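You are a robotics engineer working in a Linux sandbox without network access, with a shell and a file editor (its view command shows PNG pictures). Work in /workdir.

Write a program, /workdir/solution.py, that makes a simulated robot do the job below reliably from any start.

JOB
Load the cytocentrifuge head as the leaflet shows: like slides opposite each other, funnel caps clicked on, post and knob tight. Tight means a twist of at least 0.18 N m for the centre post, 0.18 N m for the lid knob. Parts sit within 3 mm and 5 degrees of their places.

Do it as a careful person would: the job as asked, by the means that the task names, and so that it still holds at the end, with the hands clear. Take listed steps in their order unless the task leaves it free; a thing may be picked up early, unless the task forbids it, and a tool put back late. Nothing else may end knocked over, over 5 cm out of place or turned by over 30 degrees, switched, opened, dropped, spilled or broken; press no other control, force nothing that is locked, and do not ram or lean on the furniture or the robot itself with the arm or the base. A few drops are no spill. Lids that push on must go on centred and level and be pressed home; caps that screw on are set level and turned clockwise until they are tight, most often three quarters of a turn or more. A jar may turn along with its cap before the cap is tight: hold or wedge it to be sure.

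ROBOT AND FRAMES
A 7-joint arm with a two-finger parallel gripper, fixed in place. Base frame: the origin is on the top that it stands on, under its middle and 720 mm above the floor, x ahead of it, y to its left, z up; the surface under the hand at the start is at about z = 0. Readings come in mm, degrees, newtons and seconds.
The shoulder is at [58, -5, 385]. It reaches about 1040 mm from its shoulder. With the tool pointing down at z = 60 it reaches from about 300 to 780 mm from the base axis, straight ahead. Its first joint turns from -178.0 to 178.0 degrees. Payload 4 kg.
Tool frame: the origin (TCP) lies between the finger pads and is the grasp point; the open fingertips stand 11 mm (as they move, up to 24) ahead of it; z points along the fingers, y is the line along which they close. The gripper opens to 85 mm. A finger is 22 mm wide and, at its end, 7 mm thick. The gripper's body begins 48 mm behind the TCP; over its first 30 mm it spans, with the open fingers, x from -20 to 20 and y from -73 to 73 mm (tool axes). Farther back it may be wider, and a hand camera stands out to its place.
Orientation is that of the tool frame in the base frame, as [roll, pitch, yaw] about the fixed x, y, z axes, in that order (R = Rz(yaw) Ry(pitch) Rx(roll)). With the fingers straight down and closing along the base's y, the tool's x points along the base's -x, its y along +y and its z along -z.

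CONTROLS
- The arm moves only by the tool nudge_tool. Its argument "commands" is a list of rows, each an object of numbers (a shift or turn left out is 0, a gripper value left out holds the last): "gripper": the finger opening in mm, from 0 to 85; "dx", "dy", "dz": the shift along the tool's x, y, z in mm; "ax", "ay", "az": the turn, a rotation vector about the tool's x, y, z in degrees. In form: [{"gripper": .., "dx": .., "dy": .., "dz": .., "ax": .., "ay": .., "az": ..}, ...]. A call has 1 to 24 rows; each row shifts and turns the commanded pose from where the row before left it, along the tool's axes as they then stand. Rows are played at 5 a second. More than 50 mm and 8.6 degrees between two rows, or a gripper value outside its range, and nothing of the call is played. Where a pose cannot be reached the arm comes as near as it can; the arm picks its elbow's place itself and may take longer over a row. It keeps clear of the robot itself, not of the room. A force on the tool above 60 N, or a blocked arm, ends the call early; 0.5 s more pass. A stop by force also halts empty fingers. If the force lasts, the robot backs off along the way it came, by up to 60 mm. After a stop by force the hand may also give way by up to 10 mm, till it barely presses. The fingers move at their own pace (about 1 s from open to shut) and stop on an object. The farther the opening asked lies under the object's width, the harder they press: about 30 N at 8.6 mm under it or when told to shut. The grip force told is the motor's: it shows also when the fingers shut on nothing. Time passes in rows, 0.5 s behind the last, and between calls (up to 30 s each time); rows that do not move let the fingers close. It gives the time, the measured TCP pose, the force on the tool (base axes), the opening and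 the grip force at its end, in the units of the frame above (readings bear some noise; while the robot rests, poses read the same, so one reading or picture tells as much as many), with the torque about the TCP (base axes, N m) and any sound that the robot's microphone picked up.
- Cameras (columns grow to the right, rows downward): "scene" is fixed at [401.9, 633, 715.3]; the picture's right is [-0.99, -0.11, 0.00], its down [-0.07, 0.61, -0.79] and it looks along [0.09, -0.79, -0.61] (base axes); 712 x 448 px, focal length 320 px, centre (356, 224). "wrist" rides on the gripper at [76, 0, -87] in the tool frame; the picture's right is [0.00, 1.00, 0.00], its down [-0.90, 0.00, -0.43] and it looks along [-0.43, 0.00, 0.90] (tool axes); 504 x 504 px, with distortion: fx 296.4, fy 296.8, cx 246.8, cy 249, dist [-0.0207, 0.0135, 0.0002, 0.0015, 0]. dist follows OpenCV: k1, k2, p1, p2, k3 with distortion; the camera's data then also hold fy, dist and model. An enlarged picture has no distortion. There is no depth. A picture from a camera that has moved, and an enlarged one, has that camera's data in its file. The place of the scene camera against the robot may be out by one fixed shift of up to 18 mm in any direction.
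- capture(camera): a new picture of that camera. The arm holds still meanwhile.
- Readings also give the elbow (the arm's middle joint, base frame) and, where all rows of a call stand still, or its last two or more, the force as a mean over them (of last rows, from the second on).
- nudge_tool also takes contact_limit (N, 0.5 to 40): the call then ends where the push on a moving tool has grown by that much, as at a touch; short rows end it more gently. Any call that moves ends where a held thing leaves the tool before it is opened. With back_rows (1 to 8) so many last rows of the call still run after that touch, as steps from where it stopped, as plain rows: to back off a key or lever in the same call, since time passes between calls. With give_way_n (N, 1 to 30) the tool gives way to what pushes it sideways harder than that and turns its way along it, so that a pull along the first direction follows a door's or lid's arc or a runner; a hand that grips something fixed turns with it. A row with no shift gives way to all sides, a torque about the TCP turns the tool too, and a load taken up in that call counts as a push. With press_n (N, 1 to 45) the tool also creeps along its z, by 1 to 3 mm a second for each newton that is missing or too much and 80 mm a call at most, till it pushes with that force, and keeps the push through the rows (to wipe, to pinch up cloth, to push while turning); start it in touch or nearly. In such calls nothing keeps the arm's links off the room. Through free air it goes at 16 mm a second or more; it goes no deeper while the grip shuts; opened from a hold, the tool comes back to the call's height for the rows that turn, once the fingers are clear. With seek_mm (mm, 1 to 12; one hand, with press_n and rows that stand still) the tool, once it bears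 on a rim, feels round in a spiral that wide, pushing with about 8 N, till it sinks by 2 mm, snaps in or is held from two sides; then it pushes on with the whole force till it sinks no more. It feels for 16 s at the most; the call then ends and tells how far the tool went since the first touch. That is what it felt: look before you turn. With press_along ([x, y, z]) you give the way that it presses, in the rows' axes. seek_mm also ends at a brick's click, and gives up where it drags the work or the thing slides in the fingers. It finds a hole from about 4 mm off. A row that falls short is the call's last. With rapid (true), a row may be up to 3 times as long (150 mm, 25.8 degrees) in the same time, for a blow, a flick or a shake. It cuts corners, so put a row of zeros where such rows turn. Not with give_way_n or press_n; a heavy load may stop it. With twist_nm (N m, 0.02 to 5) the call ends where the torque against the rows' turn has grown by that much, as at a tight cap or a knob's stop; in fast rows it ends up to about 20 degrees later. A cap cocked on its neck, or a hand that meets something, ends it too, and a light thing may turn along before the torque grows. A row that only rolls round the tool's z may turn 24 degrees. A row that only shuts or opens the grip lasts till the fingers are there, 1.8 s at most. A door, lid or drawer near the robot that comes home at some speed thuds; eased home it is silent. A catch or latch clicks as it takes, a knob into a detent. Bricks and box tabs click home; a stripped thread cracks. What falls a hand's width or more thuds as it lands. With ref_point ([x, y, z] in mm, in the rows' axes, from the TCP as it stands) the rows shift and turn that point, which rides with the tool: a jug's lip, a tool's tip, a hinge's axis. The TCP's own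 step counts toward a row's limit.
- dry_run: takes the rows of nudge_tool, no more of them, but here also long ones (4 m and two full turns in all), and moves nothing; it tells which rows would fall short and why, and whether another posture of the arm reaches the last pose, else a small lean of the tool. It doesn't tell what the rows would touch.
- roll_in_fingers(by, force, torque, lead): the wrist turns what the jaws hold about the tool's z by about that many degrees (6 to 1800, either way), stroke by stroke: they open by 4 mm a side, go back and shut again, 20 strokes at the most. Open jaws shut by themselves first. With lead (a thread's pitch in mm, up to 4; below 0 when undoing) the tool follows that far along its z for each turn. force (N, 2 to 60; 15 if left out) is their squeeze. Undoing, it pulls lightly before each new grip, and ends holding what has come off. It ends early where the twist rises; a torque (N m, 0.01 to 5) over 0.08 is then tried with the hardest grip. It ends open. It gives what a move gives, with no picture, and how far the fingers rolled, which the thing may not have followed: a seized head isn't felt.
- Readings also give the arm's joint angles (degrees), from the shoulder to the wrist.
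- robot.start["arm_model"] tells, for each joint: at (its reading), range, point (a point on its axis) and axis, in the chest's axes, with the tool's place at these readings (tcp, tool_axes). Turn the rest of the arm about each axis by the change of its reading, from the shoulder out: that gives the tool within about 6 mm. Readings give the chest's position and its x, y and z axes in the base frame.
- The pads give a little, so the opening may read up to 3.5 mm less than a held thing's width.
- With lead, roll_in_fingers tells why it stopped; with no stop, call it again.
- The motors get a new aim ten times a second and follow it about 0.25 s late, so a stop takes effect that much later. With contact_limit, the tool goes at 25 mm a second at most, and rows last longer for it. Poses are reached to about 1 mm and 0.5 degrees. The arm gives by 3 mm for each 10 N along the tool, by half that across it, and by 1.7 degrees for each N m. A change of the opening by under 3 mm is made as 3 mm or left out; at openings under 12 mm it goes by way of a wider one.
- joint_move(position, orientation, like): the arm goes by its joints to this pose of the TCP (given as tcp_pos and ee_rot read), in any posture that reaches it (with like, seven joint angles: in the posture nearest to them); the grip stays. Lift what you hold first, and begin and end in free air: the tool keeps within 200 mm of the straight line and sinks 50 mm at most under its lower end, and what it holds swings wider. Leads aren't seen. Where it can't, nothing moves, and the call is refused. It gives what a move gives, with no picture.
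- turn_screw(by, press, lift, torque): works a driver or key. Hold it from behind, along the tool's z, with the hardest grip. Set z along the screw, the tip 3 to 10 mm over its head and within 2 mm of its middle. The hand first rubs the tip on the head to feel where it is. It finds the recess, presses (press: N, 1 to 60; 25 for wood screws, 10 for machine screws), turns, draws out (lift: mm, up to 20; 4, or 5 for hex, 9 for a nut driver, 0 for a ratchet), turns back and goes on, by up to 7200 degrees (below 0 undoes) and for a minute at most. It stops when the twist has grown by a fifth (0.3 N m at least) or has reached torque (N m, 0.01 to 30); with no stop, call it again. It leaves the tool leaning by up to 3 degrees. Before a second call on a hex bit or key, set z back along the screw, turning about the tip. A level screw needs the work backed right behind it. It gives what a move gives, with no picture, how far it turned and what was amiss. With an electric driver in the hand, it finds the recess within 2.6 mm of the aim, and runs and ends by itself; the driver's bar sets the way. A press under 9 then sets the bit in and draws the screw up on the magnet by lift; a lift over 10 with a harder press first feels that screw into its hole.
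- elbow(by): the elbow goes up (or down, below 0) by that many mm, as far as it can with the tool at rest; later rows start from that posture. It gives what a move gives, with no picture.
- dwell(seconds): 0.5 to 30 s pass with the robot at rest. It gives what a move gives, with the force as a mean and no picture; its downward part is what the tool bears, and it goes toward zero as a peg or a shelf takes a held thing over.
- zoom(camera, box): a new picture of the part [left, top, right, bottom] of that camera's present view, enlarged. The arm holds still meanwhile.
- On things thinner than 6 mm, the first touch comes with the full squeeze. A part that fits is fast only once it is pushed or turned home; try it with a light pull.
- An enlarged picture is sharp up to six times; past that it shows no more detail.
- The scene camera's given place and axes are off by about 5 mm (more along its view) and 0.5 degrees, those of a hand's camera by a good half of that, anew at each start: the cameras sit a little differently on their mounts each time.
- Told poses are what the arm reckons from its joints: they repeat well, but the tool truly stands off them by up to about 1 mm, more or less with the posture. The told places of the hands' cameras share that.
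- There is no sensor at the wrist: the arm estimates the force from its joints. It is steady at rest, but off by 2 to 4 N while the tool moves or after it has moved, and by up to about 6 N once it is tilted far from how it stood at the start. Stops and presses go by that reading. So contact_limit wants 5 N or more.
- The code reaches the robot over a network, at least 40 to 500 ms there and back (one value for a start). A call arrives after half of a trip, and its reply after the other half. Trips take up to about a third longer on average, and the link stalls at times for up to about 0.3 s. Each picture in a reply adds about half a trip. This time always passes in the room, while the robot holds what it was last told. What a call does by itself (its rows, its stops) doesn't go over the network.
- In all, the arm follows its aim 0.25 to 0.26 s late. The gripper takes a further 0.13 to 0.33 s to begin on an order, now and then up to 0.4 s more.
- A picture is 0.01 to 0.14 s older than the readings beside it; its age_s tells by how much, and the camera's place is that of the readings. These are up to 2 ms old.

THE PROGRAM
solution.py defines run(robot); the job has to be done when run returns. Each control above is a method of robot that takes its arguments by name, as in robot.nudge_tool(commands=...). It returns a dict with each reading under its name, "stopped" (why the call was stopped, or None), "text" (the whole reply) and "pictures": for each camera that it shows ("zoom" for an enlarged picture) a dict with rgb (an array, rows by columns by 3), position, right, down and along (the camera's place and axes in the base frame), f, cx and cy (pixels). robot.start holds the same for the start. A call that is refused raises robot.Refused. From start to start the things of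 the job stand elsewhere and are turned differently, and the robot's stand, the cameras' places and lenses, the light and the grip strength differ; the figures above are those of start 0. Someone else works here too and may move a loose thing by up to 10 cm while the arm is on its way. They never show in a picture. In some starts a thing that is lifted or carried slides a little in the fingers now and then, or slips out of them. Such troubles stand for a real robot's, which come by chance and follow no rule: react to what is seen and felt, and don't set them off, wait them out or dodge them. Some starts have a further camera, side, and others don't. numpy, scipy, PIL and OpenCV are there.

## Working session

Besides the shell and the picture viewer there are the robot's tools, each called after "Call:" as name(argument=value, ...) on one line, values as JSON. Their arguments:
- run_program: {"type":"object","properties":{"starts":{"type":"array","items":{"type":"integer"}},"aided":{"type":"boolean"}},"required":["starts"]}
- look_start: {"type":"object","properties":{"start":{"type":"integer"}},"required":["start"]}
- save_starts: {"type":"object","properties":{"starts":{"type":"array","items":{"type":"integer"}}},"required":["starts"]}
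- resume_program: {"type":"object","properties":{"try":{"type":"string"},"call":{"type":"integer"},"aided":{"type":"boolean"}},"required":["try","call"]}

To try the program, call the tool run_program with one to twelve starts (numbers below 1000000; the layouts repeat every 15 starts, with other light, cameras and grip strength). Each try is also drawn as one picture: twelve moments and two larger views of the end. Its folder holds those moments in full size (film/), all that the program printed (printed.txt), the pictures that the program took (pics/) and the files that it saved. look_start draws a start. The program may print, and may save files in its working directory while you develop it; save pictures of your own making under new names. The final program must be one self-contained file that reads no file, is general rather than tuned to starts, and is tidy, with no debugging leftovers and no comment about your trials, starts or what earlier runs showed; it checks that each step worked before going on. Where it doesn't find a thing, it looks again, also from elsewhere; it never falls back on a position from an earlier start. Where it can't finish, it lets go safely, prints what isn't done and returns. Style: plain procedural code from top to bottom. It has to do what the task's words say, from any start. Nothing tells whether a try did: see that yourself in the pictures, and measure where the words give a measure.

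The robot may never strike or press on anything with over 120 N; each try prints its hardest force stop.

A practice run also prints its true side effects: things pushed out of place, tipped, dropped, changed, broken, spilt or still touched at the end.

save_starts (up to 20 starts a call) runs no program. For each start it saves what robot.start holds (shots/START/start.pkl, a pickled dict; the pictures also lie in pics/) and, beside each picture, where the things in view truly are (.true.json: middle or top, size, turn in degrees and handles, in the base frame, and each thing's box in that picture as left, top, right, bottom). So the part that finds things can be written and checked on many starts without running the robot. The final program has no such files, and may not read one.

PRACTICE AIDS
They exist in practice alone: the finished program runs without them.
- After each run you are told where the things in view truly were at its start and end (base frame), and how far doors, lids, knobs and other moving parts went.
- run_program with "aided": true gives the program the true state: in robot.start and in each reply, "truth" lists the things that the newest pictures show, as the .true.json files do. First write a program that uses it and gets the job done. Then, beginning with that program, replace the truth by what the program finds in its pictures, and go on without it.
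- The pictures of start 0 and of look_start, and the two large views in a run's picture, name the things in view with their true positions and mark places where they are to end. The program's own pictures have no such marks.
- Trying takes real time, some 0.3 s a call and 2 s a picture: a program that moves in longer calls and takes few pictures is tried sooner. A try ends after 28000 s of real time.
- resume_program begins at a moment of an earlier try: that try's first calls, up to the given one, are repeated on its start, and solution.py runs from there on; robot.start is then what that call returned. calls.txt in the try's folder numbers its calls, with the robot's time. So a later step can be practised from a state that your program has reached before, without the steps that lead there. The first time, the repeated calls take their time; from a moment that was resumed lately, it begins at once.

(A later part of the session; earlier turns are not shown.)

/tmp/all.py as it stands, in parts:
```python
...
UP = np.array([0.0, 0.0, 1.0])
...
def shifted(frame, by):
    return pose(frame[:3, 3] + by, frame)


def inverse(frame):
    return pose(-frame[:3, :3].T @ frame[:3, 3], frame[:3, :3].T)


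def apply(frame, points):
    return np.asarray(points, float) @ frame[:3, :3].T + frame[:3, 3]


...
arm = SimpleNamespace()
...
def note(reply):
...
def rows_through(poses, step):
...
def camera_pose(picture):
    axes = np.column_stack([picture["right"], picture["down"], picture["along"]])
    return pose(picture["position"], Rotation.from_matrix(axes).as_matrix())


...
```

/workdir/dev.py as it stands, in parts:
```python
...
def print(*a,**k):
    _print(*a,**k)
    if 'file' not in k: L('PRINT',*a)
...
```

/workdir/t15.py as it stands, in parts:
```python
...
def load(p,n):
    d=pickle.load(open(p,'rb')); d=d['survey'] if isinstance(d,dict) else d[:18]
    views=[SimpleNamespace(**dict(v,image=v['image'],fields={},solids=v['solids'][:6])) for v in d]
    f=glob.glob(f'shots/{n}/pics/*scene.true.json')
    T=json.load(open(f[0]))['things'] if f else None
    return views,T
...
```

```bash
cd /workdir && cat dev.py build.sh fs.py t11.py t16.py t18.py exp3.py edit.py; ls runs; cat /tmp/mem.txt | tail -2; ps aux | head -30
```

```text
# ================= development harness =================
import pickle,sys,time,traceback,os
cv2.setNumThreads(1)
np.set_printoptions(precision=1,suppress=True,linewidth=200)
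DEV=SimpleNamespace(calls=0,shots=[],views=[],log=open('log.txt','w'),truth=None,t0=time.time())
def L(*a): print(DEV.calls,*a,file=DEV.log,flush=True)
class Spy:
    def __init__(s,r): s.r=r; s.start=r.start; s.Refused=r.Refused
    def __getattr__(s,n):
        def f(**k):
            rep=getattr(s.r,n)(**k); DEV.calls+=1
            if rep.get('truth'): DEV.truth=rep['truth']
            if n!='zoom':
                o={a:b for a,b in k.items() if a!='commands'}
                txt=rep['text']; extra=[l for l in txt.split('\n') if any(w in l.lower() for w in ('sound','click','thud','crack','roll','heard'))]
                L(n,len(k.get('commands',())),o or '','t%.0f/%.0f'%(rep.get('clock',0),time.time()-DEV.t0),np.array(rep['tcp_pos']),'F',np.array(rep['ft_force']),'Tz %.2f'%rep['ft_torque'][2],'op',rep['opening'],rep['grasp_force'],'J',np.array(rep['joint angles']).round().astype(int),(rep['stopped'] or '')[:110],*extra)
            return rep
        return f
def _overlay(view,model,frame,label):
    x=view.image/max(1,np.percentile(view.image,99.5)); im=np.ascontiguousarray((x.clip(0,1)**0.7*255).astype(np.uint8))
    pc=outline(model,frame,view)
    if len(pc):
        n,m,off,w=find_edges(view,apply(frame,pc),3)
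        for q,o,ww in zip(project(view,apply(frame,pc)),off,w):
            for s in q[1::3]: cv2.rectangle(im,tuple(s.round().astype(int)),tuple(s.round().astype(int)+1),(0,255,0) if ww>0 and abs(o)<1.6 else (255,0,0),-1)
    cv2.putText(im,label,(3,18),0,0.6,(255,255,0),2); return im
_fit,_measure=fit,measure
def measure(thing,views,span,model=None,pivot=None):
    global fit
    def spyfit(model,guess,vs,span,pivot,*a,**k):
        f,s=_fit(model,guess,vs,span,pivot,*a,**k); d=inverse(guess)@f
        who=sys._getframe(4).f_code.co_name; n=len(DEV.shots); DEV.shots.append(n)
        L('  FIT',n,who,thing.kind.name,'%.2f'%s,'d',d[:3,3],rotvec(d),'at',f[:3,3],'y%.1f tilt%.1f'%(yaw_of(f),tilt_of(f)))
        cv2.imwrite('f%03d.jpg'%n,_overlay(vs[0],model,f,'%d %s %s %.2f'%(n,who,thing.kind.name,s))[:,:,::-1])
        pickle.dump(dict(views=[dict(vars(v),image=v.image.astype(np.uint8),fields={}) for v in vs],name=thing.kind.name,guess=guess,frame=f,span=span,pivot=pivot,tool=arm.tool,who=who),open('f%03d.pkl'%n,'wb'))
        return f,s
    fit=lambda *a,**k: spyfit(*a,**k)
    try: return _measure(thing,views,span,model,pivot)
    finally: fit=_fit
_survey=survey
def survey(n):
    v=_survey(n); DEV.views+=v if len(DEV.views)<38 else []; L('SURVEY',n); return v
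def save_views():
    pickle.dump([dict(vars(v),image=v.image.astype(np.uint8),fields={}) for v in DEV.views],open('survey.pkl','wb'))
def snap(tag):
    ks={id(t):t.kind for t in world.things}
    for t in world.things: t.kind=t.kind.name
    pickle.dump((vars(world),{k:v for k,v in vars(arm).items() if k!='robot'},DEV.calls),open('state_%s.pkl'%tag,'wb'))
    for t in world.things: t.kind=ks[id(t)]
    L('SNAP',tag,'real %.0fs'%(time.time()-DEV.t0))
def restore(robot,path):
    w,a,DEV.calls=pickle.load(open(path,'rb')); vars(world).update(w); vars(arm).update(a); arm.robot=robot
    for t in world.things: t.kind=KINDS[t.kind]; t.home=getattr(t,'home',t.frame)

_lower=lower
def lower(seat,entry):
    h=_lower(seat,entry); e=inverse(seat)@arm.part.frame; L('  LOWERED',arm.part.kind.name,e[:3,3],rotvec(e)); return h
_take=take
def take(thing,grasp):
    L('TAKE',thing.kind.name,grasp); return _take(thing,grasp)
_print=print
def print(*a,**k):
    _print(*a,**k)
    if 'file' not in k: L('PRINT',*a)
_stock=take_stock
def take_stock(views,r):
    _stock(views,r); save_views()
    for v in DEV.views: v.fields.clear()
    L('THINGS',*['%s%s y%.0f %.2f;'%(t.kind.name,t.frame[:2,3].round(),yaw_of(t.frame),t.share) for t in world.things if not t.placed])
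_find=find_things
def find_things():
    _find(); L('mount',arm.mount_error[:3,3],rotvec(arm.mount_error)); snap('found')
def _wrap(n,f):
    def g(): f(); snap(n)
    return g
STEPS=tuple((n,_wrap(n,f)) for n,f in STEPS)
_run=run
def dev_run(robot,resume=None,until=None):
    global STEPS,begin,find_things
    robot=Spy(robot); names=[n for n,_ in STEPS]
    if until: STEPS=STEPS[:names.index(until)+1]
    if resume:
        tag=resume.split('_')[-1][:-4]; tag=tag+'s' if tag+'s' in names else tag
        STEPS=STEPS[names.index(tag)+1:] if tag in names else STEPS
        def begin(robot): restore(robot,resume); arm.heard=''
        def find_things(): pass
    try: _run(robot); _print('real %.0f s'%(time.time()-DEV.t0))
    except Exception: traceback.print_exc(file=sys.stdout); traceback.print_exc(file=DEV.log)
def run(robot): dev_run(robot)
#!/bin/bash
# build.sh [dev files...] : concatenates the sources into solution.py
cd /workdir; cat src/[a-i]_*.py "$@" > solution.py; python3 -m py_compile solution.py && wc -l solution.py
import sys,cv2,glob
from tools import sheet
r=glob.glob(f'runs/{sys.argv[1]}*')[0]; ids=[i for a in sys.argv[2:] for i in (range(int(a.split('-')[0]),int(a.split('-')[1])+1) if '-' in a else [int(a)])]
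ims=[cv2.imread(f'{r}/f{i:03d}.jpg')[:,:,::-1] for i in ids]
sheet('a',ims,min(len(ims),4 if len(ims)>6 else 3),0.8 if len(ims)>6 else 1,labels=['']*len(ims))
import pickle,sys
from solution import *
np.set_printoptions(precision=2,suppress=True,linewidth=200)
def loadf(p):
    d=pickle.load(open(p,'rb')); d['views']=[SimpleNamespace(**{**v,'fields':{}}) for v in d['views']]; return d
if __name__=='__main__':
  d=loadf('runs/015_start0/f078.pkl'); m=KINDS[d['name']].model; v=d['views']
  print(d['guess'],d['span'],d['pivot'],len(outline(m,d['guess'],v[0])),len(outline(m,d['guess'],v[0],12,2)))
  s=search(m,d['guess'],v,d['span'],np.array(d['pivot'],float)); e=inverse(d['guess'])@s; print(e[:3,3],rotvec(e),share_seen(m,s,v),share_seen(m,d['guess'],v))
  f,sh=fit(m,d['guess'],v,d['span'],d['pivot']); e=inverse(d['guess'])@f; print(e[:3,3],rotvec(e),sh)
import subprocess; subprocess.run('cat src/[a-h]_*.py > /tmp/all.py',shell=True)
exec(open('/tmp/all.py').read())
import json,glob,sys,time
N={'rotor bowl':'bowl','carrier plate':'plate','slide clip':'clip','cell slide':'slide','sample funnel':'funnel','rotor lid':'lid'}
def T(k,f): return SimpleNamespace(kind=KINDS[k],frame=f,home=f,placed=False,hue=None)
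def setup(n,push=0):
    tr=json.load(open(glob.glob(f'shots/{n}/pics/*scene.true.json')[0]))['things']
    W=[T(N[t['name']],upright((*t['centre'][:2],0 if t['name']=='rotor bowl' else 4),t['yaw'])@pose((0,14.3*(t['name']=='sample funnel'),0))) for t in tr if t['name'] in N]
    of=lambda k:[t for t in W if t.kind.name==k]
    if not of('lid') or len(of('funnel'))<4: return None
    L=of('lid')[0].frame
    W+=[T('cap',L@pose((157,v,0))) for v in (-99,-42,14,70)]
    for t in W:
        if t.kind.name in('cap','lid','funnel'): t.frame=t.home=shifted(t.frame,push*heading(azimuth(L)+10))
    B=of('bowl')[0]; B.placed=True; H=B.frame@pose((0,0,12))
    W=[t for t in W if t.kind.name not in('plate','clip','slide')]
    for k,f in [('plate',H),('post',H@pose((0,0,24.5)))]+[('clip',H@s) for s in POCKETS]+[('slide',H@s@pose((0,4,6))) for s in POCKETS]:
        t=T(k,f); t.placed=True; W.append(t)
    world.things=W; world.bowl=B; return True
if __name__=='__main__':
  for n in range(15):
   for push in map(float,sys.argv[1:] or [0]):
    if not setup(n,push): print(n,'missing'); continue
    out=[]; places=[(c,pose((0,-1.5,6))) for c in things_of('clip',True)]
    while places:
        t,ch=next_part('funnel',None,places); r=apart(t.frame,pose(SHOULDER))
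        if ch:
            out.append('r%d%s'%(r,str(ch[0]).replace(' ',''))); t.frame=ch[1][0].frame@ch[1][1]; t.placed=True; places=[p for p in places if p is not ch[1]]
        else:
            for home in sorted([o.home for o in things_of('funnel',True)],key=lambda h:apart(h,pose(SHOULDER))):
                c=plan(t,[(SimpleNamespace(frame=home),np.eye(4))])
                if c and apart(home,t.frame)>30: out.append('via r%d%s'%(r,str(c[0]).replace(' ',''))); t.frame=home; break
            else: out.append('r%d NONE'%r); break
    print(n,push,' '.join(out),flush=True)
from t11 import *
import glob,re
np.set_printoptions(precision=1,suppress=True,linewidth=200,floatmode='fixed',sign=' ')
def strip(v,d,keep_hand=True):
    return v
for r in sys.argv[1:]:
  r=glob.glob(f'runs/{r}')
  for run in sorted(r):
    L=open(run+'/log.txt').read().split('\n')
    for i,l in enumerate(L):
        m=re.search(r'FIT (\d+) insert clip',l)
        if m and 'measure_hold funnel' in L[i-1]:
            n=int(m[1]); c=loadf(f'{run}/f{n:03d}.pkl'); h=loadf(f'{run}/f{n-1:03d}.pkl')
            low=next(x for x in L[i:] if 'LOWERED' in x).split('funnel')[-1][:18]
            hv=h['views']; cv_=c['views']
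            ft,st=fit(FUNNEL,h['frame'],hv,(2,2,3,4,4,4),grip_point(KINDS['funnel'])); e=inverse(h['frame'])@ft
            ct,sc=fit(CLIP,c['frame'],cv_,(1,1,0,3,2,2),(0,0,6)); ec=inverse(c['frame'])@ct
            bare=[SimpleNamespace(**{**vars(cv_[0]),'solids':moved_solids(CLIP.solids,c['frame'])+moved_solids(FUNNEL.solids,h['frame'])})]
            s0=c['frame']@pose((0,4,6)); sf,ss=fit(SLIDE,s0,bare,(1,3,0,9,0,0),(0,0,0)); top=apply(inverse(c['frame'])@sf,(0,0,76))
            print(run[-7:],n,'fun %.2f>%.2f foot'%(share_seen(FUNNEL,h['frame'],hv),st),e[:3,3],rotvec(e),'| clip %.2f top'%sc,(apply(ec,(0,0,52)))[:2],'| slide %.2f top y %.1f'%(ss,top[1]),'|',low,flush=True)

# ======== experiment
import pickle
np.set_printoptions(precision=1,suppress=True,linewidth=200)
def show(tag,rep):
    print(tag,rep['clock'],np.array(rep['tcp_pos']),np.array(rep['ee_rot']),'F',np.array(rep['ft_force']),'T',np.array(rep['ft_torque']).round(2).tolist(),rep['opening'],rep['grasp_force'],np.array(rep['joint angles']),rep['stopped'])

def shot(robot,tag,box=(150,60,350,260)):
    p=robot.zoom(camera='wrist',box=list(box))['pictures']['zoom']; cv2.imwrite(f'x_{tag}.png',np.array(p['rgb'],np.uint8)[:,:,::-1]); pickle.dump(p,open(f'x_{tag}.pkl','wb'))
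def run(robot):
    arm.robot, arm.part, arm.hold, arm.heard = robot, None, None, ""
    note(robot.start); show('start',robot.start); arm.aim=arm.tool
    shot(robot,'0',(190,120,310,240))
    for i in range(1,8):
        rows=rows_through([shifted(arm.aim,-1.5*UP)],2)+[{'dz':0.}]*2
        rep=robot.nudge_tool(commands=rows); show(i,rep); shot(robot,str(i),(190,120,310,240))
def sub(path,a,b):
    s=open(path).read(); assert s.count(a)==1,(path,a,s.count(a)); open(path,'w').write(s.replace(a,b))
002_start3
003_start9
004_start9
005_start9
006_start4
007_start6
008_start11
008_start12
008_start14
008_start4
008_start6
008_start8
009_start0
010_start0
011_start0
012_start0
013_start0
014_start0
015_start0
015_start6
016_start0
016_start1
016_start2
016_start3
017_start10
017_start11
017_start12
017_start13
017_start4
017_start5
017_start6
017_start7
017_start8
017_start9
018_start10
019_start10
021_start15
021_start16
021_start17
021_start18
021_start21
021_start22
021_start25
021_start26
021_start27
021_start29
022_start29
11:24:31 Mem: 3984 323 3717 13 135 3661 0.00 0.00 0.03 2/128 7491
11:25:31 Mem: 3984 425 3516 13 291 3558 0.05 0.01 0.03 1/128 7517
USER       PID %CPU %MEM    VSZ   RSS TTY      STAT START   TIME COMMAND
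root         1  0.4  0.3  65984 13484 ?        S<Ll Jan02   3:48 /process_api --firecracker-init --addr 0.0.0.0:2024 --max-ws-buffer-size 32768 --block-local-connections --log-vsock-port 5002 --control-vsock-port 5001 --listen-vsock-port 2024 --tcp-readiness-only --auth-required
root         2  0.0  0.0      0     0 ?        S    Jan02   0:00 [kthreadd]
root         3  0.0  0.0      0     0 ?        S    Jan02   0:00 [pool_workqueue_release]
root         4  0.0  0.0      0     0 ?        I<   Jan02   0:00 [kworker/R-rcu_gp]
root         5  0.0  0.0      0     0 ?        I<   Jan02   0:00 [kworker/R-sync_wq]
root         6  0.0  0.0      0     0 ?        I<   Jan02   0:00 [kworker/R-kvfree_rcu_reclaim]
root         7  0.0  0.0      0     0 ?        I<   Jan02   0:00 [kworker/R-slub_flushwq]
root         8  0.0  0.0      0     0 ?        I<   Jan02   0:00 [kworker/R-netns]
root        10  0.0  0.0      0     0 ?        I<   Jan02   0:00 [kworker/0:0H-kblockd]
root        13  0.0  0.0      0     0 ?        I<   Jan02   0:00 [kworker/R-mm_percpu_wq]
root        14  0.0  0.0      0     0 ?        S    Jan02   0:00 [ksoftirqd/0]
root        15  0.0  0.0      0     0 ?        I    Jan02   0:04 [rcu_preempt]
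root        16  0.0  0.0      0     0 ?        S    Jan02   0:00 [rcu_exp_par_gp_kthread_worker/0]
root        17  0.0  0.0      0     0 ?        S    Jan02   0:00 [rcu_exp_gp_kthread_worker]
root        18  0.0  0.0      0     0 ?        S    Jan02   0:00 [migration/0]
root        19  0.0  0.0      0     0 ?        I<   Jan02   0:00 [kworker/R-vmap_drain]
root        20  0.0  0.0      0     0 ?        I<   Jan02   0:00 [kworker/R-vmap_drain_helpers]
root        21  0.0  0.0      0     0 ?        S    Jan02   0:00 [cpuhp/0]
root        22  0.0  0.0      0     0 ?        S    Jan02   0:00 [cpuhp/1]
root        23  0.0  0.0      0     0 ?        S    Jan02   0:00 [migration/1]
root        24  0.0  0.0      0     0 ?        S    Jan02   0:00 [ksoftirqd/1]
root        26  0.0  0.0      0     0 ?        I<   Jan02   0:00 [kworker/1:0H-kblockd]
root        27  0.0  0.0      0     0 ?        S    Jan02   0:00 [kdevtmpfs]
root        28  0.0  0.0      0     0 ?        I<   Jan02   0:00 [kworker/R-inet_frag_wq]
root        29  0.0  0.0      0     0 ?        I    Jan02   0:00 [rcu_tasks_kthread]
root        30  0.0  0.0      0     0 ?        I    Jan02   0:00 [rcu_tasks_rude_kthread]
root        31  0.0  0.0      0     0 ?        I<   Jan02   0:00 [kworker/R-cgroup_pidlist_destroy]
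root        32  0.0  0.0      0     0 ?        S    Jan02   0:00 [kauditd]
root        33  0.0  0.0      0     0 ?        S<   Jan02   0:00 [pr/ttyS0]
```

```bash
cd /workdir && ./build.sh && for r in runs/021_* runs/017_* runs/016_*; do echo "== $r"; awk '/SNAP slides/{p=1} /SNAP funnels/{p=0} p' $r/log.txt | grep -E "TAKE|LOWERED|PRINT" | sed -e 's/np.float64//g' | cut -c1-100 | awk '{ $1=""; printf "%s |", $0} END {print ""}' | sed -e 's/funnel//g; s/LOWERED/L/g; s/  */ /g' | cut -c1-700; done
```

```text
1360 solution.py
== runs/021_start15
 TAKE (90, -8, 0) | L [-0.4 0.6 -0.7] [0.1 0. 0.2] | TAKE (90, 0, 0) | L [ 0.7 -0.2 -1.2] [-0. -0.1 -0.3] | TAKE (45, -16, 3) | L [-0.7 -0.4 -0. ] [ 0.2 0.3 -0.1] | TAKE (90, 0, 0) | L [ 0.2 -2. -1.9] [-0.3 -0.1 0.1] | TAKE (-135, 30, 0) | L [-3.6 -2.3 11.1] [-0.4 0.3 -0.1] | L [-2. -0.5 11.8] [-0.1 0.3 0.1] | L [-1.3 -0.9 11.9] [ 0.3 0.2 -0.2] | PRINT the cannot be set down | L [-0.8 -0.1 11.9] [0.2 0.1 0. ] | L [-1.2 -0.6 12.6] [0.1 0.3 0.1] | L [ 0.7 -0.2 12.6] [-0.1 0.5 -1.3] | PRINT the cannot be set down | PRINT the arm did not get to [ 274. -635. 135.]: stopped in row 6: the force on the tool passed | PRINT the is not where it was | PRINT the arm did not get to [ 389. -440. 135.]: sto
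== runs/021_start16
 TAKE (90, -20, 0) | L [-0.3 -0. -1.3] [-0. -0.2 0.1] | TAKE (90, -4, 0) | L [ 0.5 0. -1.1] [-0.2 0. -0.3] | TAKE (-135, 24, 3) | L [-0.8 -0.8 -1.6] [-0.1 -0.1 -0.1] | TAKE (90, -4, 0) | L [-0.2 -1.1 -2.2] [-0.3 -0. 0.2] | TAKE (-135, 36, 0) | L [-1.1 -2.2 10.2] [-0.3 0.1 0.1] | L [-2.9 -3.1 8.4] [-0.4 0.3 0.2] | L [-2.5 -3.1 7.9] [-0.2 0.6 -0.2] | PRINT the cannot be set down | L [-1.6 -0.7 8.8] [-0.3 0.3 0. ] | L [-1.4 -0. 7.5] [ 0. 0.2 -0.1] | L [-0.2 0.7 -4.4] [-0.2 -0.3 0.2] | TAKE (-135, 34, 0) | L [-5.6 -6.2 9.3] [-0.7 0.8 -0. ] | L [-0.5 0.2 -6.4] [0.1 0.1 0.2] | PRINT the is not where it was | PRINT a is not to be found | PRINT the is not where it was | PRINT the arm did not get to 
== runs/021_start17
 TAKE (90, -12, 0) | L [-1. 0.3 -0.5] [ 0. 0.1 -0.1] | TAKE (90, 0, 0) | L [ 0.2 0.8 -0.7] [ 0.1 0.2 -0.2] | TAKE (-135, 18, 3) | L [-0.6 -1.4 -0.8] [-0. 0. -0.] | TAKE (90, 0, 0) | L [-0.3 -1.3 -1.3] [ 0.4 -0.1 -0.1] | TAKE (-135, 30, 0) | L [-0.4 -0.2 -0.2] [ 0.1 -0.1 0. ] | TAKE (90, 0, 0) | L [ 0.2 -0.2 -0.8] [-0.1 -0.1 0.1] |
== runs/021_start18
 TAKE (90, -20, 0) | L [-0.3 0.3 0.7] [-0.2 0.2 -0.1] | TAKE (90, -2, 0) | L [-0.4 0.1 0. ] [ 0.1 -0. -0. ] | TAKE (-135, 22, 3) | L [-1.6 -1.7 0.9] [-0.5 0. 0.2] | TAKE (90, -2, 0) | L [ 0.4 -0.8 0.8] [-0.1 0.1 0.3] | TAKE (-135, 34, 0) | L [-0.4 -1.1 0.9] [-0.2 -0.1 -0.2] | TAKE (90, -2, 0) | L [-0.4 -1. -0.4] [0. 0.3 0.3] |
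== runs/021_start21
 TAKE (90, -12, 0) | L [-0.2 -0.6 0.5] [-0.1 -0.1 0.3] | TAKE (90, 0, 0) | L [ 0.2 -0.3 -0.1] [0.1 0.1 0. ] | TAKE (-135, 18, 3) | L [-2. -1.6 0.1] [-0.1 0.1 0.2] | TAKE (90, 0, 0) | L [-0.8 -0.4 -0.2] [-0. -0.1 0.1] | TAKE (45, -32, 0) | L [-1. -0.8 -0.7] [-0.2 0.2 -0.3] | TAKE (90, 0, 0) | L [ 0.1 -0.9 -0.4] [-0.2 0. -0.2] |
== runs/021_start22
 TAKE (90, -2, 0) | L [0.6 0.1 0. ] [-0.1 -0.3 0.2] | TAKE (90, -28, 0) | L [-0. -0.4 -1.1] [-0.1 0. -0.2] | TAKE (90, -2, 0) | L [ 0.6 0.7 -1.1] [-0.1 0.1 0.1] | TAKE (45, -26, 3) | L [-0.9 -1.4 -0.6] [0. 0. 0.3] | TAKE (90, -2, 0) | L [ 0.2 -0.3 -1.4] [-0.1 -0.1 0. ] | TAKE (-135, 40, 0) | L [-1.4 -0.7 0.3] [-0. -0. -0.1] | TAKE (90, -2, 0) | L [ 0.4 -1.9 -1.6] [ 0. -0.1 0.2] |
== runs/021_start25
 TAKE (90, -16, 0) | L [-0.2 0.4 -0.5] [-0.1 0. 0.1] | TAKE (90, 0, 0) | L [-0.4 0.2 -0.5] [ 0.1 0.3 -0.1] | TAKE (45, -20, 3) | L [-0.1 -0.8 -0.9] [-0.1 -0.1 0. ] | TAKE (90, 0, 0) | L [ 0.2 -1.1 -1.9] [-0.3 -0.2 0.1] | TAKE (45, -34, 0) | L [-1.8 -2.4 -1.5] [-0.5 0.3 -0.1] | TAKE (90, 0, 0) | L [ 0.5 -1.4 -1.6] [-0.2 -0. -0.1] |
== runs/021_start26
 TAKE (90, -6, 0) | L [-0. -0.5 -0.2] [ 0. -0.2 0.1] | TAKE (-135, 14, 3) | L [-2.6 -1.8 -0.3] [-0. 0.4 -0.3] | TAKE (90, -6, 0) | L [ 0.3 -0.4 -0.4] [-0. -0.1 -0.2] | TAKE (45, -28, 0) | L [-0.2 -0.7 9.7] [-0.3 0.1 0.1] | L [-1.8 -1.3 8. ] [-0.1 0.5 0.5] | L [-0.6 -0.1 -0.4] [0.1 0. 0.1] | TAKE (90, -6, 0) | L [-0.2 -0.6 -0.9] [ 0.2 0.1 -0.2] | TAKE (-135, 42, 0) | L [-1.1 -0.2 0. ] [0.1 0.1 0.1] | TAKE (90, -6, 0) | L [ 0.9 -1.2 -1.1] [-0. -0.1 -0.2] |
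== runs/021_start27
 TAKE (90, -14, 0) | L [ 0. -1.1 -0.8] [ 0.1 -0. -0. ] | TAKE (90, 0, 0) | L [-0.1 -0.5 -0.6] [-0.1 0.2 -0.1] | TAKE (-135, 20, 3) | L [-0.4 -2.1 9.9] [-0.4 0.5 -0.3] | L [-0.5 -1.5 5.6] [-0.3 0.1 -0.2] | L [ 0.1 -0.4 -0.4] [0. 0. 0.4] | TAKE (90, 0, 0) | L [-0.8 -1.7 -1.2] [-0.2 0. 0.1] | TAKE (-135, 32, 0) | L [-2.5 -2. 0.4] [-0.1 0.2 -0.3] | TAKE (90, 0, 0) | L [ 0.5 -1.9 -0.6] [-0.3 0. -0. ] |
== runs/021_start29
 TAKE (90, -12, 0) | L [-0.7 -2. 39.7] [-0.3 0.2 0.4] | L [-0.1 -2.3 42. ] [-0.6 -0.2 0.1] | L [ 0.2 -0.1 32.6] [-0.1 -0.1 0.1] | PRINT the does not go into its seat | L [-0.6 -2.1 -1.3] [-0.3 -0.2 0.1] | TAKE (90, -12, 0) | L [ 0.5 0.2 -0.1] [0.2 0. 0.3] | TAKE (90, 0, 0) | L [-0.3 -0.4 28.8] [0.3 0.1 0.1] | PRINT the does not sit in the fingers as it should | PRINT the does not sit in the fingers as it should | TAKE (-135, 20, 3) | L [-0.7 -0.8 0.3] [-0.3 0.1 0.1] | TAKE (90, -14, 0) | L [-0.4 0.8 48.1] [ 0.3 -0.2 0.1] | L [-0.3 -0.3 -0. ] [-0.1 0.1 -0. ] | TAKE (-135, 32, 0) | L [-0.9 -1.5 0.7] [-0.2 -0. -0.1] | TAKE (90, -14, 0) | L [-1.6 -0.6 -0.5] [0. 0.2 0.2] | PRINT a is not to be fo
== runs/017_start10
 TAKE (90, -16, 0) | L [-0.3 0.1 -0.4] [-0.1 -0. 0.1] | TAKE (90, 0, 0) | L [0.3 0.2 0.3] [ 0. 0.1 -0.1] | TAKE (60, -24, 0) | L [-2.2 0.5 -3.1] [ 0.2 0.2 -0.1] | PRINT the is not where it was | PRINT the arm did not get to [ 197. -376. 335.]: fell short | PRINT not done: s, caps, lid, knob |
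== runs/017_start11

== runs/017_start12
 TAKE (75, -24, 0) | L [0.6 0.2 0.5] [ 0.2 0.2 -0.1] | TAKE (90, -12, 0) | L [-0.6 -0.3 -0.1] [ 0.1 -0.1 -0.1] | TAKE (90, 0, 0) | L [-0.5 -1.3 -0.9] [-0.1 0. 0.1] | TAKE (60, -34, 0) | L [-1. -0.1 -0.2] [-0. -0.1 0.1] | TAKE (90, 0, 0) | L [-0.1 -1.6 -1.3] [-0.1 -0.1 0.2] |
== runs/017_start13
 TAKE (90, -14, 0) | L [ 0.7 -0.5 -0.1] [-0.1 0.1 -0. ] | TAKE (90, 0, 0) | L [-0.9 0.2 -0.2] [ 0. -0. -0.1] | TAKE (60, -22, 0) | L [-1.4 -0.7 -0.2] [-0. 0.1 0.2] | TAKE (90, 0, 0) | L [ 0.3 -0.3 0.2] [-0.1 -0.1 -0.3] | TAKE (15, -32, 3) | L [-0.3 -0.2 0.3] [ 0.1 -0.1 0. ] | TAKE (90, 0, 0) | L [-0.7 -1.5 -0.9] [-0.2 0.2 0.2] |
== runs/017_start4
 TAKE (90, 0, 0) | L [ 0.3 -0.2 -0.9] [-0.1 -0.3 0.2] | TAKE (75, 0, 0) | L [-0.2 -0.2 0.1] [-0. 0.2 0. ] | TAKE (105, 0, 0) | L [-0.8 -0. -0.6] [-0. 0.1 -0. ] | TAKE (75, 0, 0) | L [ 0.3 -1.6 -1.3] [-0.4 0.1 0.1] |
== runs/017_start5
 TAKE (75, -22, 0) | L [-0.2 0.3 -0.6] [0.1 0.3 0.2] | TAKE (90, -6, 0) | L [-0.6 1.7 44.7] [ 0.4 0.1 -0.2] | L [-0.3 -0.3 -0.6] [ 0.2 -0.1 -0.1] | TAKE (90, 0, 0) | L [ 0. -0.1 -0.5] [ 0.1 -0.3 -0. ] | TAKE (45, -28, 0) | L [ 0. -0.6 -0.3] [ 0.1 -0. 0.1] | TAKE (90, 0, 0) | L [ 1.3 -0. -0.5] [ 0. -0. -0.1] |
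== runs/017_start6
 TAKE (75, -26, 0) | L [ 0.2 -0.8 -0.5] [ 0. 0.1 -0.1] | TAKE (90, -12, 0) | L [-0.3 0.2 -0.6] [ 0.3 -0. 0. ] | TAKE (90, 0, 0) | L [-0.5 -0.4 -1. ] [-0. -0.1 -0.2] | TAKE (60, -36, 0) | L [-0.8 -1.1 -0.4] [-0. 0.1 0.2] | TAKE (90, 0, 0) | L [-0.3 -0.6 -0.9] [0. 0. 0.1] |
== runs/017_start7
 TAKE (75, -18, 0) | L [ 0.8 0. -0.5] [-0.1 -0.3 0. ] | TAKE (90, -2, 0) | L [-0.3 0.8 -0.8] [-0.1 0. 0.3] | TAKE (60, -30, 0) | L [-0.9 -0.7 -0.4] [-0.2 0.2 0.2] | TAKE (90, -2, 0) | L [ 0. -1.5 -1.7] [-0. 0.2 0.1] | TAKE (-150, 38, 3) | L [-1.4 -1.9 0.4] [-0.3 0.4 -0.2] | TAKE (90, -2, 0) | L [ 0.8 -0.1 -1.4] [ 0.3 -0.2 0.1] |
== runs/017_start8
 TAKE (75, -26, 0) | L [ 0.1 -0. -0.1] [ 0.2 -0.1 0.1] | TAKE (90, -12, 0) | L [-0.8 -0.2 -0.4] [-0.1 0.3 0.3] | TAKE (90, 0, 0) | L [-0.2 -1.1 -1.3] [-0. 0. 0.2] | TAKE (45, -32, 0) | L [-0.8 -1.2 0.5] [ 0.1 -0. 0.1] | TAKE (90, 0, 0) | L [ 0.4 -2. -0.7] [-0.3 -0.1 -0.1] |
== runs/017_start9
 TAKE (75, -18, 0) | L [ 0.2 -0.5 -0.3] [ 0.1 0.1 -0.1] | TAKE (90, 0, 0) | L [-0.4 1. -0.6] [ 0.1 0.2 -0.3] | TAKE (90, 0, 0) | L [-0.2 -1.2 -1.4] [-0.4 -0.1 -0.1] | TAKE (45, -26, 3) | L [-0.8 -0.1 -0.3] [ 0.1 0. -0.1] | TAKE (90, 0, 0) | L [ 0.1 -1.9 -1.3] [-0. 0.1 0.3] |
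== runs/016_start0
 TAKE (75, -24, 0) | L [-0.6 -0. -0.4] [-0.2 -0. 0.3] | TAKE (90, -8, 0) | L [-0.1 0.7 -0.6] [ 0.1 -0.1 -0.2] | TAKE (90, 0, 0) | L [-0.2 -1.3 -1.6] [0. 0.2 0.2] | TAKE (60, -36, 0) | L [-1.5 -0.8 -0.5] [ 0.1 0.2 -0. ] | TAKE (90, 0, 0) | L [ 0.2 -2. -1.7] [ 0.1 -0.2 0. ] |
== runs/016_start1
 TAKE (90, -20, 0) | L [-0.7 0.1 0.2] [ 0.1 0. -0.1] | TAKE (90, -6, 0) | L [ 0.5 -0.2 0.9] [0. 0. 0.2] | TAKE (75, -30, 0) | L [-0.7 -0.3 -0.3] [-0.1 -0.1 0.1] | TAKE (90, -4, 0) | L [-0.3 -0.6 -0.6] [ 0. -0.1 0.4] | TAKE (15, -38, 3) | L [-0.5 -0.2 0.8] [-0.1 0.1 0.1] | TAKE (90, -4, 0) | L [ 0. -0.8 -0.8] [-0. 0. 0.3] |
== runs/016_start2
 TAKE (75, -24, 0) | L [ 0.6 0.1 -0.7] [-0.1 -0.3 0. ] | TAKE (90, -12, 0) | L [ 0.1 0.1 -0.8] [ 0. 0.1 -0.3] | TAKE (90, 0, 0) | L [ 0.2 -0.6 -1.7] [-0.1 0. 0.2] | TAKE (60, -36, 0) | PRINT the has slipped out of the fingers | TAKE (90, 0, 0) | L [-0.6 -1.3 -1.7] [0.2 0.3 0.2] |
== runs/016_start3
 TAKE (75, -14, 0) | L [ 0. -0.4 -0.6] [-0.1 0.1 0. ] | TAKE (90, -2, 0) | L [-0.6 0.6 -0.4] [ 0.2 0.1 -0.2] | TAKE (60, -24, 0) | L [-0.9 -1.8 -1.3] [-0.2 0.3 -0. ] | TAKE (90, -2, 0) | L [-0. -0.4 -1. ] [-0.3 -0.2 -0. ] | TAKE (15, -36, 3) | L [-0.9 -0.5 0.4] [-0.2 0.1 0.2] | TAKE (90, -2, 0) | L [-0.6 -2.1 -2.2] [ 0.1 0.3 -0.2] |
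```

```bash
cd /workdir && python3 t18.py '021_*' 2>&1 | cut -c1-200
```

```text
start15 67 fun 0.95>0.94 foot [ 0.2 -0.3 -0.0] [-0.3 -0.2  0.3] | clip 0.97 top [-0.0 -0.0] | slide 0.95 top y 3.8 |  [-0.4  0.6 -0.7] 
start15 74 fun 0.89>0.96 foot [ 0.3  0.2  0.5] [-0.1 -0.3  0.3] | clip 1.00 top [-0.0 -0.0] | slide 1.00 top y 11.0 |  [ 0.7 -0.2 -1.2] 
start15 86 fun 0.93>0.93 foot [-0.0  0.0  0.1] [-0.0  0.1 -0.2] | clip 0.92 top [-0.0 -0.0] | slide 1.00 top y 3.4 |  [ 0.2 -2.  -1.9] 
start16 83 fun 0.81>0.92 foot [-0.1 -0.4 -0.7] [ 1.0  0.5 -0.7] | clip 1.00 top [-0.0 -0.0] | slide 1.00 top y 4.0 |  [-0.3 -0.  -1.3] 
start16 91 fun 0.86>0.82 foot [-0.5  0.5  0.5] [ 0.1  0.7 -0.5] | clip 0.95 top [ 0.0 -0.0] | slide 0.90 top y 2.6 |  [ 0.5  0.  -1.1] 
start16 102 fun 0.89>0.93 foot [ 0.0  0.3 -0.0] [ 0.4  0.0 -0.0] | clip 0.95 top [-0.0  0.0] | slide 0.80 top y 2.6 |  [-0.2 -1.1 -2.2] 
start17 81 fun 0.97>0.96 foot [ 0.2 -0.4 -0.2] [-0.2 -0.2  0.4] | clip 0.97 top [ 0.0  0.0] | slide 1.00 top y 3.6 |  [-1.   0.3 -0.5] 
start17 88 fun 0.91>0.87 foot [-0.6 -0.1 -0.0] [-0.1  0.7 -0.5] | clip 1.00 top [ 0.0 -0.0] | slide 0.33 top y 9.6 |  [ 0.2  0.8 -0.7] 
start17 99 fun 0.91>0.94 foot [ 0.2 -0.1  0.1] [-0.1 -0.3  0.5] | clip 0.95 top [ 0.0 -0.0] | slide 0.67 top y 9.3 |  [-0.3 -1.3 -1.3] 
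start17 110 fun 0.86>0.92 foot [-0.3 -0.6 -0.3] [-0.4  0.3 -0.4] | clip 1.00 top [ 0.0  0.0] | slide 1.00 top y 3.5 |  [ 0.2 -0.2 -0.8] 
start18 107 fun 0.97>0.97 foot [-0.0 -0.2 -0.1] [-0.2  0.1 -0.1] | clip 1.00 top [ 0.0  0.0] | slide 1.00 top y 3.8 |  [-0.3  0.3  0.7] 
start18 114 fun 0.96>0.96 foot [-0.0  0.0  0.1] [-0.1 -0.0  0.1] | clip 0.98 top [ 0.0  0.0] | slide 0.95 top y 3.7 |  [-0.4  0.1  0. ] 
start18 125 fun 0.96>0.91 foot [ 0.5 -0.3 -0.1] [-0.2 -0.6  0.7] | clip 0.95 top [ 0.0  0.0] | slide 1.00 top y 3.7 |  [ 0.4 -0.8  0.8] 
start18 136 fun 0.92>0.98 foot [-0.1  0.1  0.1] [ 0.0  0.3 -0.5] | clip 0.89 top [ 0.0  0.0] | slide 0.90 top y 2.4 |  [-0.4 -1.  -0.4] 
start21 85 fun 0.93>0.93 foot [ 0.0  0.0 -0.2] [ 0.3 -0.1  0.1] | clip 1.00 top [-0.0  0.0] | slide 0.95 top y 4.6 |  [-0.2 -0.6  0.5] 
start21 92 fun 0.93>0.92 foot [ 0.4  0.4  0.5] [ 0.0 -0.3 -0.1] | clip 1.00 top [ 0.0 -0.0] | slide 0.95 top y 4.0 |  [ 0.2 -0.3 -0.1] 
start21 103 fun 0.93>0.91 foot [ 0.1  0.1 -0.1] [ 0.2 -0.1  0.0] | clip 1.00 top [ 0.0 -0.0] | slide 1.00 top y 11.2 |  [-0.8 -0.4 -0.2] 
start21 115 fun 0.84>0.85 foot [-0.2 -0.0  0.1] [-0.1  0.3 -0.3] | clip 1.00 top [-0.0 -0.0] | slide 0.95 top y 3.8 |  [ 0.1 -0.9 -0.4] 
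start22 82 fun 0.85>0.91 foot [ 0.3 -1.4  0.0] [-1.6 -0.4 -0.0] | clip 0.97 top [ 0.0 -0.0] | slide 0.90 top y 3.8 |  [0.6 0.1 0. ] [-0
start22 93 fun 0.86>0.94 foot [ 0.3 -0.9 -0.1] [-0.9 -0.5  0.7] | clip 1.00 top [ 0.0 -0.0] | slide 0.90 top y 2.6 |  [ 0.6  0.7 -1.1] 
start22 104 fun 0.95>0.94 foot [ 0.1 -0.1 -0.0] [-0.1 -0.1  0.1] | clip 0.97 top [ 0.0 -0.0] | slide 1.00 top y 11.4 |  [ 0.2 -0.3 -1.4] 
start22 115 fun 0.91>0.89 foot [ 0.1  0.1  0.4] [-0.2 -0.1 -0.1] | clip 0.97 top [-0.0 -0.0] | slide 1.00 top y 3.7 |  [ 0.4 -1.9 -1.6] 
start25 80 fun 0.90>0.96 foot [-0.3  0.2 -0.0] [ 0.3  0.4 -0.6] | clip 1.00 top [ 0.0  0.0] | slide 1.00 top y 3.8 |  [-0.2  0.4 -0.5] 
start25 87 fun 0.86>0.83 foot [-0.4  0.6  0.9] [-0.1  0.3  0.1] | clip 0.94 top [ 0.0 -0.0] | slide 1.00 top y 3.8 |  [-0.4  0.2 -0.5] 
start25 98 fun 0.97>0.96 foot [-0.0  0.2 -0.1] [ 0.3  0.0 -0.1] | clip 0.97 top [-0.0 -0.0] | slide 0.75 top y 9.4 |  [ 0.2 -1.1 -1.9] 
start25 109 fun 0.80>0.89 foot [-0.7  0.1  0.3] [-0.1  0.6 -0.2] | clip 0.91 top [ 0.0  0.0] | slide 0.95 top y 2.4 |  [ 0.5 -1.4 -1.6] 
start26 122 fun 0.88>0.95 foot [ 0.1 -0.8 -0.1] [-0.9 -0.1 -0.2] | clip 1.00 top [ 0.0  0.0] | slide 0.95 top y 2.5 |  [-0.  -0.5 -0.2] 
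start26 133 fun 0.91>0.95 foot [-0.6  0.0  0.1] [-0.1  0.8 -0.7] | clip 0.97 top [ 0.0  0.0] | slide 1.00 top y 3.5 |  [ 0.3 -0.4 -0.4] 
start26 149 fun 0.92>0.95 foot [-0.2  0.0  0.0] [-0.0  0.3 -0.6] | clip 0.87 top [ 0.0 -0.0] | slide 0.95 top y 3.4 |  [-0.2 -0.6 -0.9] 
start26 160 fun 0.96>0.99 foot [ 0.2  0.3  0.4] [-0.0 -0.0 -0.2] | clip 1.00 top [ 0.0  0.3] | slide 0.95 top y 3.5 |  [ 0.9 -1.2 -1.1] 
start27 83 fun 0.96>0.96 foot [-0.2 -0.0 -0.1] [ 0.1  0.4 -0.6] | clip 0.97 top [-0.0  0.0] | slide 1.00 top y 3.6 |  [ 0.  -1.1 -0.8] 
start27 90 fun 0.87>0.92 foot [-0.9  0.4 -0.0] [ 0.5  1.2 -1.1] | clip 0.94 top [-0.0  0.0] | slide 1.00 top y 3.6 |  [-0.1 -0.5 -0.6] 
start27 103 fun 0.88>0.92 foot [-0.5  0.2 -0.1] [ 0.3  0.5 -0.0] | clip 1.00 top [ 0.0 -0.0] | slide 0.83 top y 9.9 |  [-0.8 -1.7 -1.2] 
start27 114 fun 0.89>0.89 foot [-0.7  0.5  0.0] [ 0.6  0.9 -1.0] | clip 0.97 top [-0.0 -0.0] | slide 1.00 top y 4.9 |  [ 0.5 -1.9 -0.6] 
start29 76 fun 0.90>0.96 foot [-0.6  1.1  0.7] [ 0.6  1.1 -1.2] | clip 1.00 top [ 0.0  0.0] | slide 1.00 top y 3.6 |  [-0.7 -2.  39.7] 
start29 80 fun 0.96>0.96 foot [ 0.2  1.9  0.8] [ 1.0  0.3 -1.3] | clip 0.77 top [-0.0  0.0] | slide 1.00 top y 15.6 |  [-0.1 -2.3 42. ] 
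start29 84 fun 0.98>0.98 foot [-0.0  0.0  0.0] [-0.0  0.1 -0.1] | clip 0.78 top [ 0.1  2.4] | slide 1.00 top y 10.9 |  [ 0.2 -0.1 32.6] 
start29 87 fun 1.00>1.00 foot [-0.1 -0.0  0.0] [-0.2  0.2 -0.2] | clip 0.88 top [-0.1 -4.2] | slide 0.94 top y -1.3 |  [-0.6 -2.1 -1.3] 
start29 90 fun 1.00>1.00 foot [-0.1 -0.0  0.0] [-0.1  0.1 -0.2] | clip 0.97 top [-0.1 -3.9] | slide 0.80 top y -2.2 |  [-0.6 -2.1 -1.3] 
start29 102 fun 0.92>0.95 foot [-0.4  0.3  0.1] [ 0.2  0.4 -0.2] | clip 1.00 top [ 0.0  0.1] | slide 1.00 top y 3.1 |  [ 0.5  0.2 -0.1] 
start29 109 fun 0.93>0.94 foot [ 0.1 -0.2 -0.0] [-0.3 -0.1  0.3] | clip 0.80 top [-0.0 -1.3] | slide 0.89 top y 0.2 |  [-0.3 -0.4 28.8] 
start29 112 fun 0.98>0.99 foot [ 0.1  0.1 -0.2] [ 0.2 -0.1  0.2] | clip 0.92 top [ 0.1 -1.4] | slide 0.89 top y 0.4 |  [-0.3 -0.4 28.8] 
start29 177 fun 0.93>0.97 foot [-0.5  0.0  0.0] [-0.0  0.7 -0.8] | clip 0.60 top [ 0.1  0.0] | slide 1.00 top y 16.2 |  [-0.4  0.8 48.1] 
start29 180 fun 0.96>0.99 foot [-0.2  1.2  0.4] [ 1.0  0.1  0.3] | clip 0.93 top [ 0.0  0.0] | slide 0.94 top y 4.5 |  [-0.3 -0.3 -0. ] 
start29 191 fun 1.00>0.99 foot [-0.1  0.0 -0.1] [ 0.1  0.1 -0.3] | clip 1.00 top [ 0.0 -0.0] | slide 0.89 top y 3.9 |  [-1.6 -0.6 -0.5] 
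```

```bash
cd /workdir && grep -n -B12 -A6 "FIT 76 " runs/021_start29/log.txt | cut -c1-230; sed -n 225,230p runs/021_start29/calls.txt | cut -c1-200; cat runs/022_start29/printed.txt | cut -c1-220; python3 -c "
import json,glob
t=json.load(open(glob.glob('shots/14/pics/*scene.true.json')[0]))['things']
print([x for x in t if 'funnel' in x['name']][0])"
```

```text
246-218   FIT 71 measure_loose funnel 0.87 d [-1.9  0.5  0. ] [0.  0.  3.9] at [ 798.6 -138.5    4. ] y134.1 tilt0.0
247-218   FIT 72 measure_loose funnel 0.70 d [-5.4 -0.2  0. ] [ 0.   0.  14.1] at [ 796.5 -136.     4. ] y124.3 tilt0.0
248-218   FIT 73 measure_loose funnel 0.87 d [ 4.9 -0.1  0. ] [  0.    0.  -16.1] at [ 798.6 -138.5    4. ] y134.1 tilt0.0
249-218 TAKE funnel (90, -12, 0)
250-219 nudge_tool 5 {'contact_limit': 12} t568/1124 [ 811.6 -124.5   82.2] F [-0.1 -0.6 -0.6] Tz -0.30 op 40.0 0.0 J [ -10   82   25   20  -36   75 -115] 
251-220 nudge_tool 3  t570/1127 [ 811.5 -124.5   82.1] F [ 0.  -0.6 -0.6] Tz -0.29 op 21.8 33.5 J [ -10   82   25   20  -36   75 -115] 
252-221 nudge_tool 4  t571/1129 [ 811.9 -124.5   95.7] F [ 1.3  0.4 -1.1] Tz -0.17 op 21.8 33.7 J [ -10   81   25   19  -36   76 -116] 
253-222 nudge_tool 4  t573/1132 [ 811.5 -125.   117. ] F [ 0.4  0.1 -0.2] Tz -0.21 op 21.8 33.8 J [ -10   80   25   19  -36   78 -116] 
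254-223 nudge_tool 20  t578/1140 [557.  -89.3 243.1] F [-1.2  0.6  0.2] Tz -0.08 op 21.8 33.8 J [ -7  42  14  77 -16  73 -23] 
255-224   FIT 74 head_stands_still plate 0.86 d [ 0.5 -0.2 -0.3] [0. 0. 0.] at [524.1 -50.5  11.7] y42.1 tilt0.0
256-225 nudge_tool 7  t580/1146 [556.  -88.6 187.9] F [-1.9 -1.1 -0.8] Tz -0.13 op 21.8 33.7 J [ -7  46  13  81 -18  65 -22] 
257-226   FIT 75 measure_hold funnel 0.90 d [ 0.6 -1.6 -1.2] [-0.  -0.   1.3] at [ 568.2 -101.   108.6] y-136.7 tilt0.2
258:226   FIT 76 insert clip 0.97 d [-0.3 -0.4  0. ] [0.  0.  0.1] at [ 571.1 -102.6   18. ] y-137.9 tilt0.0
259-227 nudge_tool 3  t582/1151 [558.5 -88.6 153.1] F [-0.6  0.2 -0.1] Tz -0.08 op 21.8 33.6 J [ -7  49  13  82 -19  61 -22] 
260-228 nudge_tool 24 {'contact_limit': 9} t584/1160 [557.5 -87.2 143.1] F [-2.6  1.5  0. ] Tz -0.06 op 21.8 33.8 J [ -7  50  12  82 -19  60 -21] stopped in row 10: the force on the tool changed by as much as was asked; the comman
261-228   LOWERED funnel [-0.7 -2.  39.7] [-0.3  0.2  0.4]
262-229 nudge_tool 6  t586/1166 [559.3 -89.8 189.9] F [-2.4 -0.1 -0.6] Tz -0.21 op 21.8 33.8 J [ -7  46  14  80 -18  66 -23] 
263-230 nudge_tool 7  t588/1171 [558.  -88.4 244.6] F [-2.5 -0.2 -1.2] Tz -0.08 op 21.8 34.2 J [ -6  42  14  77 -16  73 -25] 
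264-231   FIT 77 head_stands_still plate 0.85 d [ 0.7 -0.1 -0.5] [0. 0. 0.] at [524.2 -50.3  11.5] y42.1 tilt0.0
225 580.0 s nudge_tool
226 580.1 s zoom
227 581.8 s nudge_tool
228 584.5 s nudge_tool
229 586.3 s nudge_tool
230 588.3 s nudge_tool
start 581.8 [558.5 -88.7 153.1] [-179.8   11.9  -49. ] F [-0.6  0.2 -0.1] T [-0.06, -0.12, -0.08] 21.8 33.5 [ -7.3  49.3  12.9  81.8 -18.6  61.1 -21.7] None
1 583.2 [558.8 -88.7 152.2] [-179.8   11.9  -49. ] F [-0.8 -0.4  0.2] T [0.02, -0.17, -0.07] 21.8 33.4 [ -7.3  49.4  12.8  81.8 -18.7  61.  -21.7] None
2 584.7 [558.8 -88.8 150.3] [-179.8   11.9  -49. ] F [-0.4 -0.1  0.2] T [0.03, -0.16, -0.06] 21.8 33.6 [ -7.3  49.6  12.8  81.9 -18.7  60.8 -21.6] None
3 586.2 [558.6 -88.7 148.9] [-179.8   11.9  -49. ] F [-0.2  0.1  0.3] T [0.0, -0.12, -0.04] 21.8 34.6 [ -7.3  49.7  12.8  81.9 -18.7  60.6 -21.6] None
4 587.6 [558.7 -88.7 148.1] [-179.8   11.8  -49. ] F [-0.3  0.   2.6] T [-0.04, -0.1, -0.05] 21.8 33.6 [ -7.3  49.8  12.8  82.  -18.7  60.5 -21.6] None
5 589.1 [559.  -88.9 148. ] [-179.9   11.8  -49. ] F [-0.6 -0.1  4.1] T [-0.08, -0.08, -0.05] 21.8 34.7 [ -7.2  49.8  12.8  81.9 -18.7  60.5 -21.7] None
6 590.6 [558.9 -88.4 146.9] [-179.7   11.7  -49. ] F [-0.5  0.5  5.4] T [-0.01, -0.13, -0.07] 21.8 33.7 [ -7.2  49.8  12.7  82.1 -18.8  60.2 -21.6] None
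7 592.1 [559.  -88.  145.3] [-179.7   11.7  -48.9] F [-0.2  0.2  4.7] T [0.08, -0.17, -0.07] 21.8 33.6 [ -7.3  49.9  12.7  82.3 -18.9  59.9 -21.5] None
{'name': 'sample funnel', 'centre': [905.0, -230.0, 37.0], 'size': [26.0, 32.0, 66.0], 'yaw': 134.0, 'tilt': 0, 'foot_top_z': [4.0, 70.0], 'box': [292, 206, 301, 219]}
```

```bash
cd /workdir && cat > exp4.py <<'EOF'

# ======== experiment
import pickle
np.set_printoptions(precision=1,suppress=True,linewidth=200)
def shot(robot,tag):
    pic=robot.start['pictures'].get('scene') or robot.capture(camera='scene')['pictures']['scene']
    cam=camera_pose(pic); q=apply(inverse(cam),(571,-102,75)); u=q[:2]/q[2]*pic['f']+(pic['cx'],pic['cy'])
    rep=robot.zoom(camera='scene',box=[int(u[0]-30),int(u[1]-30),int(u[0]+30),int(u[1]+30)]); p=rep['pictures']['zoom']
    cv2.imwrite(f'x_{tag}.png',np.array(p['rgb'],np.uint8)[:,:,::-1])
    rep=robot.zoom(camera='wrist',box=[150,40,370,260]); p=rep['pictures']['zoom']
    cv2.imwrite(f'w_{tag}.png',np.array(p['rgb'],np.uint8)[:,:,::-1]); pickle.dump((p,rep['tcp_pos'],rep['ee_rot']),open(f'w_{tag}.pkl','wb'))
    tr=rep.get('truth'); tr=tr['things'] if isinstance(tr,dict) else tr
    for t in tr or []:
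        if np.hypot(t.get('centre',[0,0])[0]-565,t.get('centre',[0,0])[1]+97)<30: print(tag,{k:v for k,v in t.items() if k!='box'})
def run(robot):
    arm.robot, arm.part, arm.hold, arm.heard = robot, None, None, ""
    note(robot.start); arm.aim=arm.tool
    shot(robot,'0')
    rep=robot.nudge_tool(commands=rows_through([shifted(arm.aim,-6*UP)],1.5)+[{'dz':0.}]*2); print(rep['tcp_pos'],rep['ft_force']); shot(robot,'1')
EOF
./build.sh exp4.py
```

```text
1379 solution.py
```

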